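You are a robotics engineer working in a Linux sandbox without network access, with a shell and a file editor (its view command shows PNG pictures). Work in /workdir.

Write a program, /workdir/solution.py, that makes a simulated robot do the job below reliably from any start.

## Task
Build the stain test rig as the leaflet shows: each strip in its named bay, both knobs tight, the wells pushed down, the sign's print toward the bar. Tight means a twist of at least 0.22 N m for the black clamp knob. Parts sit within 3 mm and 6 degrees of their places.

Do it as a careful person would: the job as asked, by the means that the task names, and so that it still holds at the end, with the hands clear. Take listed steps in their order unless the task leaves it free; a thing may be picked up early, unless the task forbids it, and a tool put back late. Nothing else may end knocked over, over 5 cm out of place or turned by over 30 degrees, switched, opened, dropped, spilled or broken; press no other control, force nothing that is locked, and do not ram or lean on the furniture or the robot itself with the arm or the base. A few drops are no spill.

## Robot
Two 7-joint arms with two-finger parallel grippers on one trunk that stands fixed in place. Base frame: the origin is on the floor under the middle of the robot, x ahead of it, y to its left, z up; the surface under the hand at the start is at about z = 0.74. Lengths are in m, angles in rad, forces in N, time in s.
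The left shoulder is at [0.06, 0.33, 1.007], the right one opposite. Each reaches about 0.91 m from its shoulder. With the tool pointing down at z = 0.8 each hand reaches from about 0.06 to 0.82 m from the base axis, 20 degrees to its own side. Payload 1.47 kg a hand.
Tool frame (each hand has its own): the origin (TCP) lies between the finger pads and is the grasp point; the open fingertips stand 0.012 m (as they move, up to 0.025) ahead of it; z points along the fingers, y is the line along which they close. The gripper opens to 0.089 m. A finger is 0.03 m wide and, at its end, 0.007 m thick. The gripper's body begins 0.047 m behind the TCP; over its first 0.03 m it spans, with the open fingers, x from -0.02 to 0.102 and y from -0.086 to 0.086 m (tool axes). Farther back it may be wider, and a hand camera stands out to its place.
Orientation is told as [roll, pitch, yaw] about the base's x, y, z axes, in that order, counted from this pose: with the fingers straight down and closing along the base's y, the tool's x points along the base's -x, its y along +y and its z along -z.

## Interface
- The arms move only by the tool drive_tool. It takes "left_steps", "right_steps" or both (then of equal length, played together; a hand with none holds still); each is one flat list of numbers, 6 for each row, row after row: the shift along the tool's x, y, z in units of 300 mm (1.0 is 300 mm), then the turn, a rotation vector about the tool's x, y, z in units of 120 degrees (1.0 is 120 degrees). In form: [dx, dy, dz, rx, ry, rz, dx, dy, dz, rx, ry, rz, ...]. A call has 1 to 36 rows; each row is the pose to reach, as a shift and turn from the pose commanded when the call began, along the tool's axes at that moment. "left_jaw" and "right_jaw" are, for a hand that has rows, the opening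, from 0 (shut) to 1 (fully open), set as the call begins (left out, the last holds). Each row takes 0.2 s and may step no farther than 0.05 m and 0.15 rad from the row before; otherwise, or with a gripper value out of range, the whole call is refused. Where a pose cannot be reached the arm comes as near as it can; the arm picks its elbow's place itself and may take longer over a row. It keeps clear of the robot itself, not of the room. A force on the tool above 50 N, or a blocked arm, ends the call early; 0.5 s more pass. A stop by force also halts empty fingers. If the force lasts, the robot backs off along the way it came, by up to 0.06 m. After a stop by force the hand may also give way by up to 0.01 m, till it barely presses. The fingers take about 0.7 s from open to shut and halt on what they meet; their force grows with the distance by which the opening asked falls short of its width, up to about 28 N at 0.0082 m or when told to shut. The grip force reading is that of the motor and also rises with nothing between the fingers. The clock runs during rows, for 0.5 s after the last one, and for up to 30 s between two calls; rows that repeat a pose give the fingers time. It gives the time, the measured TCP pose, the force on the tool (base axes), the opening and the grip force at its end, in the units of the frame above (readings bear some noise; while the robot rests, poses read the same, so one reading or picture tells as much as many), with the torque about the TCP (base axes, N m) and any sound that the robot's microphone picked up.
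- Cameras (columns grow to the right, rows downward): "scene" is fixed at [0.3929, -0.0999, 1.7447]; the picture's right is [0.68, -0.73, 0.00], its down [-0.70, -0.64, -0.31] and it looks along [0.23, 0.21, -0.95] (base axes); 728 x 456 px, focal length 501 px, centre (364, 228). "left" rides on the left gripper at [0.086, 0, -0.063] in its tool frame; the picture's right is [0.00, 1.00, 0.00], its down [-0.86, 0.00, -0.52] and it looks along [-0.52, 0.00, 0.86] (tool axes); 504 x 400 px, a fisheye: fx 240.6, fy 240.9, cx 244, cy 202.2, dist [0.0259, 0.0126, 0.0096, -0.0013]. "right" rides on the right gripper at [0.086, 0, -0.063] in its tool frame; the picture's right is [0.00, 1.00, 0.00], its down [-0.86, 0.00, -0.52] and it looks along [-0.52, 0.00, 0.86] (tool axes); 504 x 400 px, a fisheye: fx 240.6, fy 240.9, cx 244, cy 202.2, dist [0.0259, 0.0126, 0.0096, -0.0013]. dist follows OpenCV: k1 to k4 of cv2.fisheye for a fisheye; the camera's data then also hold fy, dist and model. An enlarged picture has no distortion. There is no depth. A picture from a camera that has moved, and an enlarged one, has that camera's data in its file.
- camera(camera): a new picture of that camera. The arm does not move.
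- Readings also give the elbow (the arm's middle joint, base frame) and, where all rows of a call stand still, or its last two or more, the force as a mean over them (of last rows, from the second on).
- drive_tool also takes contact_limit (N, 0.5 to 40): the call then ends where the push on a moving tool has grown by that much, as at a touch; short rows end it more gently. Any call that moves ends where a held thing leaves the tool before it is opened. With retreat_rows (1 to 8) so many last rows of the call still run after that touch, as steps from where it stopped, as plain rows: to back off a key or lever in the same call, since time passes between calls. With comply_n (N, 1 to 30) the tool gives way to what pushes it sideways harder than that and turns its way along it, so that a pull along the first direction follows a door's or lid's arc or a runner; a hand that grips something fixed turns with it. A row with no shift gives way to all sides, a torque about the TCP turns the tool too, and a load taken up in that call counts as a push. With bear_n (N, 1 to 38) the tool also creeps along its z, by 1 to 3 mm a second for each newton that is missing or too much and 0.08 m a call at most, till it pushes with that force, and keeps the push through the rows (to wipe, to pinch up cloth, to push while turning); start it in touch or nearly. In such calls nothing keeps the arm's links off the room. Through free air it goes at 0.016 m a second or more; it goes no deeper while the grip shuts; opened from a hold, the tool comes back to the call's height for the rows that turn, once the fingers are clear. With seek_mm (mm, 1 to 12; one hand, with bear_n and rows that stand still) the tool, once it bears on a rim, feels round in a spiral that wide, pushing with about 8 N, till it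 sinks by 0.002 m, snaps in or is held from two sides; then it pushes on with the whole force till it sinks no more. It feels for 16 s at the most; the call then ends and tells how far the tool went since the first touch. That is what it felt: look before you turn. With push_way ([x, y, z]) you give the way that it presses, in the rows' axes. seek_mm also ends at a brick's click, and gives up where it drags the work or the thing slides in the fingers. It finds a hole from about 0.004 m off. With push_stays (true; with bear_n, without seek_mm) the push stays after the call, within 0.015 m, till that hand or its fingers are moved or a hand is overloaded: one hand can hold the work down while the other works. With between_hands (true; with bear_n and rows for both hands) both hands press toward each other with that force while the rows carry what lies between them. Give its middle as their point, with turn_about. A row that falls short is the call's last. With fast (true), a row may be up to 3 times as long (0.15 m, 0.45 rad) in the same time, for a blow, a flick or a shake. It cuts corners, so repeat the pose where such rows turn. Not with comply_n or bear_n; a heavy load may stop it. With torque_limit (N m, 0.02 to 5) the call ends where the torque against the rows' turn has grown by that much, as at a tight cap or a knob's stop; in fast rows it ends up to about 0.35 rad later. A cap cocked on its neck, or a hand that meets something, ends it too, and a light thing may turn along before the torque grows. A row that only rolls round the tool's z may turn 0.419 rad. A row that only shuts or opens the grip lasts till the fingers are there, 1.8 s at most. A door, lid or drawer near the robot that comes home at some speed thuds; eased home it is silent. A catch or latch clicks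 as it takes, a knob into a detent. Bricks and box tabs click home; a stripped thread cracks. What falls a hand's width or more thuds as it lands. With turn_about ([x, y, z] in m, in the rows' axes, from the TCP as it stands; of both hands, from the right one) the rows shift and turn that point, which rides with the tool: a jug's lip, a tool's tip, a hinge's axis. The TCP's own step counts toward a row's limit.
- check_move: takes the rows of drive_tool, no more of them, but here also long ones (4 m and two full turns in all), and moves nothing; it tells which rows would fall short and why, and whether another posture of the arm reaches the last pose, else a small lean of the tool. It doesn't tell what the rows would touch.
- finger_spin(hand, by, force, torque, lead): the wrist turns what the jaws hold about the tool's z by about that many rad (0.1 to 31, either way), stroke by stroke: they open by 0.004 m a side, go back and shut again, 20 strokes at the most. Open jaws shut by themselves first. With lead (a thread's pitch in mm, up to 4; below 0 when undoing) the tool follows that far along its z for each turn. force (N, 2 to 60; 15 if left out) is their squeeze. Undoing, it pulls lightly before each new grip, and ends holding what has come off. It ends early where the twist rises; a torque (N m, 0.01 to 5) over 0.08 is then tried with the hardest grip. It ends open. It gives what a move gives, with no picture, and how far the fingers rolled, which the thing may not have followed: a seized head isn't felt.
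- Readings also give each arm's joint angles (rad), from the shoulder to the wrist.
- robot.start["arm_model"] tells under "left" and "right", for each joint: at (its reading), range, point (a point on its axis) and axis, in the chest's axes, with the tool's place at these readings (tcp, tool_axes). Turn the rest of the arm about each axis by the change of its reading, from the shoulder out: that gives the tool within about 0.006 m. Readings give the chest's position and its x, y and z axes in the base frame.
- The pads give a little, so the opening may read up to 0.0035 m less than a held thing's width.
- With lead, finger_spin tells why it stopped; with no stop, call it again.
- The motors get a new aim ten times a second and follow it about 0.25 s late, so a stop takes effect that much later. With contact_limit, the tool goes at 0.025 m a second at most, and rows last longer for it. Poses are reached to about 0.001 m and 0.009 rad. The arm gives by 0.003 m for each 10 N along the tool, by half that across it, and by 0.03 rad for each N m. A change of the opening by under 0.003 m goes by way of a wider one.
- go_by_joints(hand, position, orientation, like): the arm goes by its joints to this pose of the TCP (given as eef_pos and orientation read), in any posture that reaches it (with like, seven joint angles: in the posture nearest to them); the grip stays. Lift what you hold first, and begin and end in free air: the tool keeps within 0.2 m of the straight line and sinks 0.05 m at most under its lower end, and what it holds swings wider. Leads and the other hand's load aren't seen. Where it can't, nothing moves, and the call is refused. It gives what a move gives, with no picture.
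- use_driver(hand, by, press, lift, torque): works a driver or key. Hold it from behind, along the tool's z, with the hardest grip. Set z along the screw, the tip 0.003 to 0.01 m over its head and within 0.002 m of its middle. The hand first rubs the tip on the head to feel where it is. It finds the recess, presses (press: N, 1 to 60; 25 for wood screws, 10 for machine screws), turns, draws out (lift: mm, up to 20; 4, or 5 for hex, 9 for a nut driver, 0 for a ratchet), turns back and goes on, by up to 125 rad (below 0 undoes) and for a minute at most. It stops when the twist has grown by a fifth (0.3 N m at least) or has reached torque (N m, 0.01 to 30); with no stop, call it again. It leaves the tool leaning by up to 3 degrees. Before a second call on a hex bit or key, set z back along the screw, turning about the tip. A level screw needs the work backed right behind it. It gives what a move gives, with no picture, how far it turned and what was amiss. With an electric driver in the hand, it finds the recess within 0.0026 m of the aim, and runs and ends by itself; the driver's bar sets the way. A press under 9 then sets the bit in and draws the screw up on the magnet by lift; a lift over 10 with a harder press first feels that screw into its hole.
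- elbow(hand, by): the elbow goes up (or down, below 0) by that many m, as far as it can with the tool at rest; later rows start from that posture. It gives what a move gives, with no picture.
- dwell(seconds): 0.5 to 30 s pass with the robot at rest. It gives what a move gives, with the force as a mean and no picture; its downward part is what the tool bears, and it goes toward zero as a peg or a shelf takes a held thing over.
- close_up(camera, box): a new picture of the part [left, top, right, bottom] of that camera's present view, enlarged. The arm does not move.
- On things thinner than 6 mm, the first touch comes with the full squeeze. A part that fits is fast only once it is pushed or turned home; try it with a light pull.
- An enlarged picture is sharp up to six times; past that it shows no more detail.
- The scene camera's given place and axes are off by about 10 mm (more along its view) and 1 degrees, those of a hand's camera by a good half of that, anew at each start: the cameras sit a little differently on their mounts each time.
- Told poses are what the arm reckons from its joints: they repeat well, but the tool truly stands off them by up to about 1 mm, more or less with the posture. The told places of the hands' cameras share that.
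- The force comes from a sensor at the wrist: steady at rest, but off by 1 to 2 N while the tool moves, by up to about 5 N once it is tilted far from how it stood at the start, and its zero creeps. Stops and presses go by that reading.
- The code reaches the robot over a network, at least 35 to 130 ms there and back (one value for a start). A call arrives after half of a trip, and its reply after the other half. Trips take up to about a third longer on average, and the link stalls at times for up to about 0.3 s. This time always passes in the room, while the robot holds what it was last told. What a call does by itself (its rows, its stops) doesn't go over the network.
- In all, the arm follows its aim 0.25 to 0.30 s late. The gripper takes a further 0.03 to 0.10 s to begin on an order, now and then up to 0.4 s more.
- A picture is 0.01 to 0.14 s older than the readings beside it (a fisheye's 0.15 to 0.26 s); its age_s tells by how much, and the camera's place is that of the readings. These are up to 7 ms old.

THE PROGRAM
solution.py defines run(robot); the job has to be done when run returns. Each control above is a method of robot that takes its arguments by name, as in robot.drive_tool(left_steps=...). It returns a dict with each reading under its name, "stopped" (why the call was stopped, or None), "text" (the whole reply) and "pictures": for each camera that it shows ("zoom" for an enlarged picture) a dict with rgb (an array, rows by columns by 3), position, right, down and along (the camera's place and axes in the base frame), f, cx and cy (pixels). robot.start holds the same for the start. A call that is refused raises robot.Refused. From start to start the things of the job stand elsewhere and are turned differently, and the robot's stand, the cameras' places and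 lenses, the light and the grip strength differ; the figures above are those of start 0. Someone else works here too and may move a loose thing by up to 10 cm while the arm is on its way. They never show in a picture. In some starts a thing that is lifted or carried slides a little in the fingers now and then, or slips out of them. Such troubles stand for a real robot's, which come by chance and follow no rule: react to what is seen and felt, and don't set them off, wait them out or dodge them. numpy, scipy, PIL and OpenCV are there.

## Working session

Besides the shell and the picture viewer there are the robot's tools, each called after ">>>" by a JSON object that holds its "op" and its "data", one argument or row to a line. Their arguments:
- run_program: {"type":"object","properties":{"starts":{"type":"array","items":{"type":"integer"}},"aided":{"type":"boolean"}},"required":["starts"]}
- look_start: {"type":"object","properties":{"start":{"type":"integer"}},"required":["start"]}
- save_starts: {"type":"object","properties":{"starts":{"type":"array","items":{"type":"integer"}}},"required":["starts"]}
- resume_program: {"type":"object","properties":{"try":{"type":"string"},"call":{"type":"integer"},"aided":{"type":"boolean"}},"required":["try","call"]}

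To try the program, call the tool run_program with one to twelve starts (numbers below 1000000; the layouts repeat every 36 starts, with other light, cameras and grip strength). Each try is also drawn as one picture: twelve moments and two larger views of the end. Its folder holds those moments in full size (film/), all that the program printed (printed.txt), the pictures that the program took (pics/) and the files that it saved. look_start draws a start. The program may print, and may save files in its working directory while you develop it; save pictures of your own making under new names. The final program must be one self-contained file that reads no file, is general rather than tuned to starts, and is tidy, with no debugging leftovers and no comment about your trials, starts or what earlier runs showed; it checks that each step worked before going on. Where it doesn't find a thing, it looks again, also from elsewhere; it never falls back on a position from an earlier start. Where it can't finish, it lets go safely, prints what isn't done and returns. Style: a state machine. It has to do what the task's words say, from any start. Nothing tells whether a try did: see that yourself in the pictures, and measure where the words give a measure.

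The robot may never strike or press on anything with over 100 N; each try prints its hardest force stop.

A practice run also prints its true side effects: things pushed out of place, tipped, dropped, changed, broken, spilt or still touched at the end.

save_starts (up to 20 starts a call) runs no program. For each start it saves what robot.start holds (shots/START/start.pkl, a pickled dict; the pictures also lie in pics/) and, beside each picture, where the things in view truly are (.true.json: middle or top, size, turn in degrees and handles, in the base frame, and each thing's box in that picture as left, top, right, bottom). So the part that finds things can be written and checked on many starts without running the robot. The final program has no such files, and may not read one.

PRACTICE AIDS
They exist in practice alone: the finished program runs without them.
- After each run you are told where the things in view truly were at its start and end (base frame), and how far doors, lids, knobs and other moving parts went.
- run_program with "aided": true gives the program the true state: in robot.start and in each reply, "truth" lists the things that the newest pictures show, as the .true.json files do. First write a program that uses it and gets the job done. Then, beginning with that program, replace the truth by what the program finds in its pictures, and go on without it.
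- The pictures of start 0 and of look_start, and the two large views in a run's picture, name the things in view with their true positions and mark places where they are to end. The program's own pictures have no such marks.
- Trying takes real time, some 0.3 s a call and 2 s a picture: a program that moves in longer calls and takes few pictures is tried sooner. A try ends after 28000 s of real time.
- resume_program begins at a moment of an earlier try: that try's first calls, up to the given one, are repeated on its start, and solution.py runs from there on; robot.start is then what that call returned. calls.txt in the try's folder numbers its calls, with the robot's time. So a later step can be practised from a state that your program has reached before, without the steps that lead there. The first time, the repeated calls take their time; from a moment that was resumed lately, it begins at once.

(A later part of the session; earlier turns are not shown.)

```bash
cd /workdir && ls && wc -l src/*.py dev/*.py && cat mk.sh
```

```text
dev
last.sh
mk.sh
pics
runs
shots
solution.py
src
start0
view
    89 src/a_geom.py
   136 src/b_view.py
    89 src/c_shape.py
   138 src/d_kit.py
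   152 src/e_fit.py
   100 src/f_find.py
   348 src/g_arm.py
   115 src/h_room.py
   133 src/i_plan.py
   383 src/j_job.py
    94 dev/arm0.py
     7 dev/data.py
    46 dev/hook.py
    22 dev/kin0.py
    45 dev/m1.py
    18 dev/m10.py
    16 dev/m2.py
    16 dev/m3.py
    12 dev/m4.py
    12 dev/m5.py
    10 dev/m6.py
    37 dev/m7.py
    32 dev/m8.py
    11 dev/m9.py
    79 dev/meas.py
    16 dev/mont.py
    31 dev/p1.py
    12 dev/p2.py
    18 dev/tab.py
    37 dev/util.py
    31 dev/x1.py
    32 dev/x2.py
    39 dev/x3.py
    29 dev/x4.py
    32 dev/x5.py
    33 dev/x6.py
    41 dev/x7.py
    53 dev/xlib.py
  2544 total
#!/bin/bash
# ./mk.sh [extra files]: build solution.py
cd /workdir; cat src/[a-z]_*.py "$@" > solution.py; python -c "
import runpy; runpy.run_path('solution.py')"; rm -f trace.txt
```

```bash
cd /workdir && cat src/a_geom.py src/b_view.py src/c_shape.py
```

```text
import itertools
from dataclasses import dataclass, field
from enum import Enum, auto
from functools import cached_property

import cv2
import numpy as np
from scipy import ndimage
from scipy.optimize import least_squares
from scipy.spatial import ConvexHull
from scipy.spatial.transform import Rotation

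# ------------------------------------------------------------------ geometry
# A pose is a 4 x 4 matrix. Lengths are in m, angles in rad.

MM = 1e-3
DEG = np.pi / 180
X, Y, Z = np.eye(3)
TOOL_DOWN = np.diag([-1.0, 1.0, -1.0])


def unit(v):
    v = np.asarray(v, float)
    return v / np.maximum(np.linalg.norm(v, axis=-1, keepdims=True), 1e-12)


def wrap(angle, period=2 * np.pi):
    return (angle + period / 2) % period - period / 2


def rot(vector):
    return cv2.Rodrigues(np.asarray(vector, float))[0]


def rotvec(matrix):
    return Rotation.from_matrix(matrix[:3, :3]).as_rotvec()


def pose(place=(0, 0, 0), axes=None):
    out = np.eye(4)
    out[:3, 3] = place
    if axes is not None:
        out[:3, :3] = axes
    return out


def shift(x=0.0, y=0.0, z=0.0):
    return pose((x, y, z))


def turn(vector):
    return pose(axes=rot(vector))


def level(x, y, z, yaw=0.0):
    return pose((x, y, z), rot(Z * yaw))


def twist(six):
    return pose(six[:3], rot(six[3:]))


def inv(t):
    return pose(-t[:3, :3].T @ t[:3, 3], t[:3, :3].T)


def apply(t, points):
    return np.asarray(points, float) @ t[:3, :3].T + t[:3, 3]


def yaw_of(t):
    return np.arctan2(t[1, 0], t[0, 0])


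def tilt_of(t):
    return np.arccos(np.clip(t[2, 2], -1, 1))


def apart(a, b):
    """Level distance between two poses."""
    return np.linalg.norm(a[:2, 3] - b[:2, 3])


def flat_grid(low, high, step, z):
    """Level points, indexed by x and then y."""
    x, y = np.meshgrid(np.arange(low[0], high[0], step), np.arange(low[1], high[1], step), indexing="ij")
    return np.stack([x, y, np.full_like(x, z)], -1)


# ------------------------------------------------------------------ pictures

@dataclass
class Mount:
    """How a camera truly sits, counted from its told pose."""
    fix: np.ndarray = field(default_factory=pose)
    calibrated: bool = False


class View:
    """A picture with its lens, its camera's pose and the solids of the hand in front of it."""

    def __init__(self, picture, mount=None, hand=()):
        self.rgb = np.ascontiguousarray(picture["rgb"])
        self.size = np.array(self.rgb.shape[1::-1])
        self.focal = np.array([picture["f"], picture.get("fy", picture["f"])])
        self.centre = np.array([picture["cx"], picture["cy"]]) - 0.5
        self.dist = picture["dist"] if picture.get("model") == "fisheye" else None
        u, _, vt = np.linalg.svd(np.column_stack([picture[k] for k in ("right", "down", "along")]))
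        self.told = pose(picture["position"], u @ vt)
        self.mount = mount or Mount()
        self.hand = list(hand)
        self.likenesses = {}

    @property
    def pose(self):
        return self.told @ self.mount.fix

    @property
    def eye(self):
        return self.pose[:3, 3]

    def lens(self, q):
        """Pixels of points given in the camera's frame."""
        if self.dist is None:
            return q[..., :2] / np.maximum(q[..., 2:], 1e-4) * self.focal + self.centre
        r = np.maximum(np.hypot(q[..., 0], q[..., 1]), 1e-9)
        a = np.minimum(np.arctan2(r, q[..., 2]), 1.6)
        k, s = self.dist, a * a
        bent = a * (1 + s * (k[0] + s * (k[1] + s * (k[2] + s * k[3]))))
        return q[..., :2] * (bent / r)[..., None] * self.focal + self.centre

    def project(self, points):
        return self.lens(apply(inv(self.pose), points))

    def holds(self, pixels, border=2):
        inside = (pixels > border).all(-1) & (pixels < self.size - 1 - border).all(-1)
        if self.dist is not None:
            inside &= np.linalg.norm(pixels - self.centre, axis=-1) < 1.12 * self.focal[0] - border
        return inside

    def shows(self, points, solids=()):
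        return self.holds(self.project(points)) & ~hidden(self.eye, points, self.hand + list(solids))

    def colours(self, pixels):
        """Colours at a two-dimensional array of pixels."""
        at = np.clip(pixels, -10, 10000).astype(np.float32)
        return cv2.remap(self.rgb.astype(np.float32), at[..., 0], at[..., 1], cv2.INTER_LINEAR,
                         borderMode=cv2.BORDER_REPLICATE)

    def colours_at(self, points):
        """Colours of those of the points that the picture shows."""
        points = points[self.shows(points)]
        return self.colours(self.project(points)[None])[0] if len(points) else np.zeros((0, 3))

    @cached_property
    def clear(self):
        """For each pixel of a fisheye picture, whether it looks past the hand."""
        angles = np.linspace(0, 1.6, 100)
        radii = self.lens(np.outer(np.sin(angles), X) + np.outer(np.cos(angles), Z))[:, 0] - self.centre[0]
        pixels = np.stack(np.meshgrid(*(np.arange(1.5, n, 4) for n in self.size)), -1)
        out = pixels - self.centre
        angle = np.interp(np.linalg.norm(out, axis=-1), radii, angles)[..., None]
        rays = np.concatenate([unit(out) * np.sin(angle), np.cos(angle)], -1)
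        clear = self.holds(pixels, 1) & ~hidden(self.eye, apply(self.pose, 0.3 * rays), self.hand)
        return cv2.resize(clear.astype(np.float32), self.size.tolist(), interpolation=cv2.INTER_NEAREST)

    @cached_property
    def tint(self):
        """The picture's colours, counted from the table's, which shades off slowly from its commonest."""
        ground = flat_grid((0.25, self.eye[1] - 0.4), (0.8, self.eye[1] + 0.4), 15 * MM, TABLE_Z)
        seen = tints(self.colours_at(ground.reshape(-1, 3)))
        alike = np.array([resemblance(seen, (t, (0.03, 0.03, 0.2))) for t in seen[::5]])
        common = np.average(seen, 0, alike[np.argmax(alike.sum(1))])
        tint = (tints(cv2.GaussianBlur(self.rgb.astype(np.float32), (0, 0), 0.7)) - common).astype(np.float32)
        small = cv2.resize(tint, None, fx=0.25, fy=0.25, interpolation=cv2.INTER_AREA)
        shade = np.zeros_like(small)
        for _ in range(12):
            weight = resemblance(small, (shade, (0.025, 0.03, 0.12)))[..., None] ** 2
            shade = (ndimage.gaussian_filter(weight * small, (5, 5, 0))
                     / (ndimage.gaussian_filter(weight, (5, 5, 0)) + 0.02))
            shade = np.minimum(shade, (0.2, 0.25, 0.2))
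        return tint - cv2.resize(shade.astype(np.float32), self.size.tolist())

    def likeness(self, colour):
        if colour not in self.likenesses:
            self.likenesses[colour] = resemblance(self.tint, colour)
        return self.likenesses[colour]


def tints(rgb):
    """Redness, yellowness and brightness, on a scale on which the light only adds to them."""
    red, green, blue = np.moveaxis(np.log(rgb + 4.0), -1, 0)
    return np.stack([red - green, green - blue, green], -1)


def resemblance(tint, colour):
    """From 0 to 1. A colour is a tint and how far each of its three numbers may vary."""
    return 1 / (1 + (((tint - colour[0]) / colour[1]) ** 2).sum(-1) ** 2 / 4)


def likeness(views, colour, points):
    """How like a colour the points look, as a mean over the views, of which near ones count most."""
    total, weight = 0.0, 0.02
    for view in views:
        local = apply(inv(view.pose), points).astype(np.float32)
        column, row = np.moveaxis(np.clip(np.rint(view.lens(local)).astype(int), 0, view.size - 1), -1, 0)
        share = view.clear[row, column] * (view.holds(np.stack([column, row], -1), 0))
        share = share / (1 + ((local ** 2).sum(-1) / 0.14) ** 4)
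        total, weight = total + share * view.likeness(colour)[row, column], weight + share
    return total / weight


def hidden(eye, points, solids):
    """Which points lie behind or in one of the convex solids, each given by its planes."""
    out = np.zeros(points.shape[:-1], bool)
    for planes in solids:
        near = planes[:, :3] @ eye + planes[:, 3] + 0.2 * MM
        far = points @ planes[:, :3].T + planes[:, 3] + 0.2 * MM
        cross = near / np.where(near == far, 1e-12, near - far)
        enter = np.where(near > far, cross, 0).max(-1)
        leave = np.where(near < far, cross, 1).min(-1)
        out |= np.maximum(enter, 0) < np.minimum(leave, 1)
    return out


# ------------------------------------------------------------------ shapes

# A tone is the way in which the colour changes from a body to what lies behind it.
ANY = (0.0, 0.0, 0.0)
DARK = (0.58, 0.58, 0.58)
RED = (-0.7, 0.6, 0.4)
YELLOW = (-0.35, -0.35, 0.87)


class Shape:
    """Edges to look for in pictures, and convex solids that hide what is behind them.

    An edge is five vectors: its two ends, the normals of its two faces, and its tone.
    """

    def __init__(self, edges=(), solids=(), creases=True):
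        self.edges = np.array(edges, float).reshape(-1, 5, 3)
        self.solids = list(solids)
        self.creases = np.broadcast_to(creases, len(self.edges))

    def __add__(self, other):
        return Shape(np.concatenate([self.edges, other.edges]), self.solids + other.solids,
                     np.concatenate([self.creases, other.creases]))

    def at(self, t):
        edges = self.edges.copy()
        edges[:, :2] = apply(t, edges[:, :2])
        edges[:, 2:4] = edges[:, 2:4] @ t[:3, :3].T
        return Shape(edges, [planes @ inv(t) for planes in self.solids], self.creases)

    def blank(self):
        return Shape(solids=self.solids)

    def outline(self, eye, count):
        """About `count` edge points that face the eye, with directions, outward ways and tones."""
        facing = np.einsum("nfk,nk->nf", self.edges[:, 2:4], unit(eye - self.edges[:, 0]))
        sharp = (self.edges[:, 2] * self.edges[:, 3]).sum(1) < 0.8
        rim = (facing[:, 0] > 0) != (facing[:, 1] > 0)
        keep = rim | (self.creases & sharp & (facing.min(1) > 0.08))
        edges, rim = self.edges[keep], rim[keep]
        way = edges[:, 1] - edges[:, 0]
        ends = np.r_[0, np.cumsum(np.linalg.norm(way, axis=1))]
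        along = np.interp((np.arange(count) + 0.5) / count * ends[-1], ends, np.arange(len(ends)))
        i = along.astype(int)
        return (edges[i, 0] + way[i] * (along - i)[:, None], unit(way[i]),
                unit(edges[i, 2] + edges[i, 3]), edges[i, 4] * rim[i, None])


def solid(vertices, tone=ANY, creases=True):
    vertices = np.asarray(vertices, float)
    hull = ConvexHull(vertices)
    normals = hull.equations[:, :3]
    edges = [(*vertices[np.delete(corners, k)], normals[i], normals[j], tone)
             for i, (corners, others) in enumerate(zip(hull.simplices, hull.neighbors))
             for k, j in enumerate(others) if j > i and normals[i] @ normals[j] < 0.99999]
    return Shape(edges, [np.unique(hull.equations.round(7), axis=0)], creases)


def corners(size, middle=(0, 0, 0)):
    return np.array(list(itertools.product((-0.5, 0.5), repeat=3))) * size + middle


def ring(radius, z=0.0, count=40):
    a = np.arange(count) * 2 * np.pi / count
    return np.column_stack([radius * np.cos(a), radius * np.sin(a), np.full(count, z)])


def lathe(profile, tone=ANY, count=40):
    return solid(np.vstack([ring(r, z, count) for r, z in profile]), tone)


def bore(radius, z):
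    """The mouth of a round hole in a face at height z, which looks away from z = 0."""
    a = ring(radius, z)
    return Shape([(p, q, Z * np.sign(z), -unit((p + q) * (1, 1, 0)), ANY)
                  for p, q in zip(a, np.roll(a, 1, 0))])


def together(shapes):
    return sum(shapes, Shape())


def lattice(size, middle=(0, 0, 0), step=5 * MM, inside=False):
    """Points on the faces of a box, or all through it."""
    axes = [np.linspace(-0.5, 0.5, int(np.ceil(s / step)) + 1) for s in size]
    grid = np.stack(np.meshgrid(*axes), -1).reshape(-1, 3)
    return grid[(np.abs(grid).max(1) > 0.499) | inside] * size + middle
```

```bash
cd /workdir && cat src/d_kit.py src/e_fit.py
```

```text
# ------------------------------------------------------------------ the kit
# Each part's frame is at its middle. The rig's is in the middle of its plate's top face, with
# x along the row of bays and y from the labels to the sign's slot.

TABLE_Z = 0.74
WORK_LOW, WORK_HIGH = (0.15, -0.8), (1.05, 0.8)     # corners of the area in which parts are sought
PLATE = np.array([330, 160, 15]) * MM
STRIP = np.array([50, 90, 25]) * MM
BAR = np.array([320, 46, 10]) * MM
KNOB = np.array([36, 36, 22]) * MM
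WELL = np.array([30, 30, 36]) * MM
SIGN = np.array([80, 3, 60]) * MM
BOARD = np.array([420, 3, 290]) * MM
BOARD_LEAN = 23 * DEG
HOLDER_HEIGHT = 12 * MM         # the bar's rest and the sign's stand
ROW_Y, SLOT_Y, SLOT_DEPTH = -5 * MM, 68 * MM, 11 * MM
BAY_X = {"plastic": -76 * MM, "pine": 0.0, "composite": 76 * MM}
STUD_X, STUD_TOP = (-140 * MM, 140 * MM), 51 * MM
THREAD_PITCH = 1.25 * MM


def rig_shape():
    def fence(inner, start, end):
        section = ((0, 0), (5, 0), (5, 5.6), (2.5, 5.6), (0, 3.5))
        return np.array([(a, inner + u, z) for a in (start, end) for u, z in section]) * MM

    fences = [fence(46, -25, 25) * (1, s, 1) for s in (-1, 1)]
    fences += [fence(26, 29, 45)[:, [1, 0, 2]] * (r, s, 1) for r in (-1, 1) for s in (-1, 1)]
    bay = together(solid(f, DARK, creases=False) for f in fences)
    slot = solid(corners((91 * MM, 16 * MM, SLOT_DEPTH), (0, SLOT_Y, SLOT_DEPTH / 2)), DARK, False)
    stud = (lathe(np.array([(9, 0), (9, 25)]) * MM, count=20)
            + lathe(np.array([(3.95, 25), (3.95, 49.2), (3, 51)]) * MM, count=20))
    return (slot + together(bay.at(shift(x, ROW_Y)) for x in BAY_X.values())
            + together(stud.at(shift(x, ROW_Y)) for x in STUD_X))


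def bar_shape():
    holes = [(x, 15.5 * MM) for x in BAY_X.values()] + [(x, 4.7 * MM) for x in STUD_X]
    return solid(corners(BAR), RED) + together(bore(r, BAR[2] / 2).at(shift(x)) for x, r in holes)


@dataclass(eq=False)
class Kind:
    """What is known of a kind of part."""
    name: str
    size: np.ndarray
    shape: Shape
    colour: tuple
    marks: np.ndarray           # points that have that colour
    rests: list                 # how it can lie on a level face at z = 0; as it is laid out comes first
    twins: list = None          # the turns that leave it as it was
    closings: list = None       # the lines along which the fingers can close on it
    patch: np.ndarray = None    # size of what the pads can touch, counted with x as the first closing
    centre: np.ndarray = field(default_factory=lambda: np.zeros(3))     # middle of that patch
    keep_free: float = 0.0      # the fingers stay this far above its foot
    entry: float = 0.0          # it meets the rig this far above its place

    @cached_property
    def skin(self):
        """Points all over it."""
        points = lattice(self.size, step=12 * MM if self.size.max() > 0.4 else 5 * MM)
        if self.size[0] == self.size[1]:
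            radii = np.maximum(np.linalg.norm(points[:, :2], axis=1, keepdims=True), 1e-9)
            points[:, :2] *= np.minimum(1, self.size[0] / 2 / radii)
        return points


def spins(count):
    return [turn(Z * 2 * np.pi * k / count) for k in range(count)]


def either_way_up(twins):
    return twins + [t @ turn(X * np.pi) for t in twins]


def lying(height, tip=(0, 0, 0)):
    return shift(z=height) @ turn(np.multiply(tip, DEG))


def strip_kind(name, colour):
    rests = [lying(STRIP[2] / 2), lying(STRIP[0] / 2, 90 * Y), lying(STRIP[1] / 2, 90 * X)]
    return Kind(f"{name} strip", STRIP, solid(corners(STRIP - 0.6 * MM)), colour,
                lattice(STRIP - 4 * MM, step=18 * MM), rests, either_way_up(spins(2)), [X, Z], STRIP,
                keep_free=8 * MM, entry=6 * MM)


RIG_SHAPE = rig_shape()
PLATE_SHAPE = solid(corners(PLATE, -Z * PLATE[2] / 2))
RIG_SKIN = np.vstack([lattice(PLATE, -Z * PLATE[2] / 2),
                      np.linspace(RIG_SHAPE.edges[:, 0], RIG_SHAPE.edges[:, 1], 5).reshape(-1, 3)])
TABLE_COLOUR = ((0, 0, -0.1), (0.06, 0.07, 0.3))
STRIPS = {"plastic": strip_kind("plastic", ((0.11, 0.15, -0.15), (0.065, 0.075, 0.5))),
          "pine": strip_kind("pine", ((0.26, 0.47, 0.1), (0.1, 0.17, 0.4))),
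          "composite": strip_kind("composite", ((0.4, 0.45, -0.85), (0.16, 0.22, 0.5)))}
CLAMP_BAR = Kind(
    "clamp bar", BAR, bar_shape(), ((1.0, 0.33, -0.9), (0.42, 0.3, 0.8)),
    np.array([(side * x, y, 3) for side in (-1, 1) for x in (21, 55, 97, 125, 150, 157)
              for y in (-20, -5, 5, 20)]) * MM,
    [lying(HOLDER_HEIGHT + BAR[2] / 2), lying(BAR[2] / 2), lying(BAR[1] / 2, 90 * X)],
    either_way_up(spins(2)), [Y, Z], BAR, keep_free=2 * MM, entry=26 * MM)
CLAMP_KNOB = Kind(
    "knob", KNOB,
    (lathe([(18 * MM, -3 * MM), (18 * MM, 11 * MM)], DARK, 12) + bore(4.2 * MM, 11 * MM)).at(turn(Z * 15 * DEG)),
    ((0.05, 0.04, -0.95), (0.15, 0.2, 0.43)), np.vstack([ring(15 * MM, z, 12) for z in (0, 9 * MM)]),
    [lying(KNOB[2] / 2), lying(17.4 * MM, 90 * X), lying(KNOB[2] / 2, 180 * X)],
    spins(12), [X], np.array([34.8, 9, 14]) * MM, 4 * MM * Z, keep_free=5 * MM, entry=16 * MM)
STAIN_WELL = Kind(
    "well", WELL,
    lathe([(15 * MM, -18 * MM), (15 * MM, 18 * MM)]) + bore(12 * MM, 18 * MM) + bore(12 * MM, -18 * MM),
    ((0.05, 0.06, 0.58), (0.08, 0.1, 0.3)), ring(13.5 * MM, 17.5 * MM, 20),
    [lying(WELL[2] / 2), lying(WELL[0] / 2, 90 * X)],
    either_way_up(spins(12)), [X], np.array([30, 6, 36]) * MM, keep_free=16 * MM, entry=10 * MM)
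TEST_SIGN = Kind(
    "sign", SIGN, solid(corners(SIGN), YELLOW, creases=False), ((0.25, 1.25, 0.0), (0.14, 0.42, 0.7)),
    lattice((SIGN - 4 * MM) * (1, 0, 1), step=14 * MM),
    [lying(HOLDER_HEIGHT + SIGN[2] / 2), lying(SIGN[1] / 2, -90 * X)],
    spins(1), [Y, X], SIGN, keep_free=28 * MM, entry=SLOT_DEPTH)
LEAFLET = Kind(
    "leaflet", BOARD, solid(corners(BOARD), creases=False), ((0.08, 0.12, 0.3), (0.08, 0.1, 0.3)),
    lattice((0.41, 0, 0.2), -0.04 * Z, 35 * MM), [turn(-X * BOARD_LEAN) @ shift(z=BOARD[2] / 2)])
NEEDED = {CLAMP_BAR: 1, TEST_SIGN: 1, **dict.fromkeys(STRIPS.values(), 1), STAIN_WELL: 3, CLAMP_KNOB: 2}


@dataclass(eq=False)
class Part:
    kind: Kind
    pose: np.ndarray
    built_in: bool = False

    @property
    def solids(self):
        return self.kind.shape.at(self.pose).solids

    @property
    def skin(self):
        return apply(self.pose, self.kind.skin)


# ------------------------------------------------------------------ fitting shapes to pictures

class Trace:
    """How strong an edge the picture shows at each offset across a shape's projected outline."""

    def __init__(self, view, shape, at, reach, solids=(), count=300):
        points, ways, outward, tones = shape.outline(apply(inv(at), view.eye), count)
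        seen = view.shows(apply(at, points), shape.at(at).solids + list(solids))
        self.view, self.points = view, points[seen]
        if not seen.any():
            return
        self.pixels = view.project(apply(at, self.points))
        along = unit(view.project(apply(at, self.points + 1e-4 * ways[seen])) - self.pixels)
        out = view.project(apply(at, self.points + 1e-4 * outward[seen])) - self.pixels
        across = along[:, ::-1] * (1, -1)
        self.across = across * np.where((out * across).sum(1) < 0, -1, 1)[:, None]
        beside = apply(at, self.points) + 1e-4 * view.pose[:3, 0]
        self.scale = np.median(np.linalg.norm(view.project(beside) - self.pixels, axis=1)) / 1e-4
        self.reach = float(np.clip(np.ceil(reach * self.scale), 3, 70))
        self.offsets = np.arange(-self.reach - 2, self.reach + 2.1, 0.5)
        grid = (self.pixels[:, None, None] + self.offsets[:, None, None] * self.across[:, None, None]
                + np.arange(-2, 3)[:, None] * along[:, None, None])
        colours = view.colours(grid.reshape(len(grid), -1, 2)).reshape(*grid.shape[:3], 3).mean(2)
        slope = 2 * ndimage.gaussian_filter1d(colours, 1.8, axis=1, order=1, mode="nearest")
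        size = np.linalg.norm(slope, axis=2)
        toned = np.maximum(np.einsum("ndk,nk->nd", slope, tones[seen]), 0)
        self.strength = np.where(tones[seen].any(1)[:, None], toned, size)

    def moved(self, at):
        """How far the outline's points move across it when the shape stands at that pose."""
        return ((self.view.project(apply(at, self.points)) - self.pixels) * self.across).sum(1)

    def peaks(self):
        s = self.strength
        return (s * (s >= np.roll(s, 1, 1)) * (s > np.roll(s, -1, 1))
                * (np.abs(self.offsets) <= self.reach))

    def match(self):
        """The offset of the best edge near each point, and how far to trust it."""
        peaks = self.peaks()
        best = np.argmax(peaks * np.exp(-(self.offsets / self.reach) ** 2), 1)
        best, rows = np.clip(best, 1, len(self.offsets) - 2), np.arange(len(best))
        before, top, after = (self.strength[rows, best + k] for k in (-1, 0, 1))
        fine = np.clip(0.25 * (before - after) / np.minimum(before - 2 * top + after, -1e-6), -1, 1)
        return self.offsets[best] + fine, np.clip((peaks[rows, best] - 1.5) / 4, 0, 1)

    def votes(self, at, steps, blur):
        """For each small change of pose, how much edge the outline would lie on."""
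        rates = np.column_stack([self.moved(at @ twist(d)) for d in 1e-4 * np.eye(6)]) / 1e-4
        peaks = self.peaks() ** 2
        worth = ndimage.gaussian_filter1d(peaks / (peaks + 25), max(2.0, 2 * blur * self.scale), 1)
        index = np.rint(2 * (steps @ rates.T - self.offsets[0])).astype(int)
        return worth[np.arange(len(worth)), np.clip(index, 0, worth.shape[1] - 1)].sum(1)


@dataclass
class Fit:
    """A fitted pose, the share of the seen outline that lies on edges, and the share seen."""
    pose: np.ndarray
    support: float = 0.0
    seen: float = 0.0


def spread(x, y, z, about_x, about_y, about_z):
    """How far a pose may be off, in mm and degrees along and about its own axes."""
    return np.maximum(np.r_[np.array([x, y, z]) * MM, np.array([about_x, about_y, about_z]) * DEG], 1e-6)


def traces_of(views, shape, at, reach, solids, count):
    traces = [Trace(view, shape, at, reach, solids, count) for view in views]
    return [t for t in traces if len(t.points) >= 8]


def settle(traces, pose_of, start):
    """The parameters, in units of their spread, that lay the traced outlines on their edges."""
    found, trust = (np.concatenate(a) for a in zip(*(t.match() for t in traces)))
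    slack = np.concatenate([np.full(len(t.points), max(0.7, t.reach / 5)) for t in traces])

    def misses(values):
        at = pose_of(values)
        return np.concatenate([t.moved(at) for t in traces]) - found

    values = np.array(start, float)
    base = misses(values)
    rates = np.column_stack([misses(values + d) - base for d in 1e-3 * np.eye(len(values))]) / 1e-3
    for _ in range(10):
        miss = misses(values)
        weights = 0.5 * trust / (1 + (miss / slack) ** 2) ** 2 / slack ** 2
        values -= np.linalg.solve((rates.T * weights) @ rates + np.eye(len(values)),
                                  rates.T @ (weights * miss) + values)
    allowed = np.concatenate([np.full(len(t.points), max(1.0, 0.5 * MM * t.scale)) for t in traces])
    return values, float(np.mean((np.abs(misses(values)) < allowed) & (trust > 0.15)))


def fit(views, shape, guess, doubt, solids=(), count=300):
    """Find the pose near `guess`, within about twice `doubt`, at which the pictures show the shape."""
    extent = np.abs(shape.edges[:, :2]).max((0, 1))
    levers = np.array([max(np.delete(extent, k)) for k in range(3)])
    reach = 2.5 * np.hypot(doubt[:3].max(), (doubt[3:] * levers).max())
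    traces = traces_of(views, shape, guess, reach, solids, min(count, 400))
    if not traces:
        return Fit(guess)
    values, dice = np.zeros(6), np.random.default_rng(0)
    for width in (1.0, 0.4, 0.15):
        tries = values + np.vstack([np.zeros(6), dice.normal(0, width, (1500, 6))])
        votes = sum(t.votes(guess, tries * doubt, reach * width / 14) for t in traces)
        values = tries[np.argmax(votes * (1 - 0.004 * (tries ** 2).sum(1)))]
    for near in (max(reach / 5, 1.2 * MM), 1.2 * MM, 0.7 * MM):
        traces = traces_of(views, shape, guess @ twist(values * doubt), near, solids, count)
        if not traces:
            return Fit(guess)
        values, support = settle(traces, lambda v: guess @ twist(v * doubt), values)
    return Fit(guess @ twist(values * doubt), support, max(len(t.points) for t in traces) / count)


def sight_rig(view, guess, shape=RIG_SHAPE):
    """The rig as a camera sees it that is not yet calibrated."""
    starts = (pose(view.pose[:3, 2] * depth) @ guess for depth in (-9 * MM, 0, 9 * MM))
    rough = max((fit([view], shape, start, spread(6, 6, 3, 0.3, 0.3, 1.5)) for start in starts),
                key=lambda found: found.support)
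    return fit([view], shape, rough.pose, spread(1.5, 1.5, 3, 0.7, 0.7, 0.7), count=600)


def fit_mount(views, rig):
    """Calibrate the views' camera on the rig, seen with the hand turned several ways."""
    mount, on_table = views[0].mount, spread(10, 10, 0.05, 0.2, 0.2, 2)
    on_hand = spread(6, 6, 6, 0.7, 0.7, 0.7)

    def pose_of(values):
        mount.fix = twist(values[6:] * on_hand)
        return rig @ twist(values[:6] * on_table)

    marks, sightings = corners(PLATE * (0.6, 0.7, 0)), []
    for view in views:
        found = sight_rig(view, rig)
        if found.support > 0.6:
            sightings.append((view, apply(inv(view.pose) @ found.pose, marks)))
    if len(sightings) < 3:
        return Fit(rig)

    def misses(values):
        at = pose_of(values)
        gaps = [(apply(view.pose, seen) - apply(at, marks)).ravel() for view, seen in sightings]
        return np.r_[np.concatenate(gaps) / MM, values]

    values = least_squares(misses, np.zeros(12), loss="soft_l1").x
    for near in (1.5 * MM, 0.8 * MM):
        traces = traces_of(views, RIG_SHAPE, pose_of(values), near, (), 600)
        values, support = settle(traces, pose_of, values)
    return Fit(pose_of(values), support, 1.0)
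```

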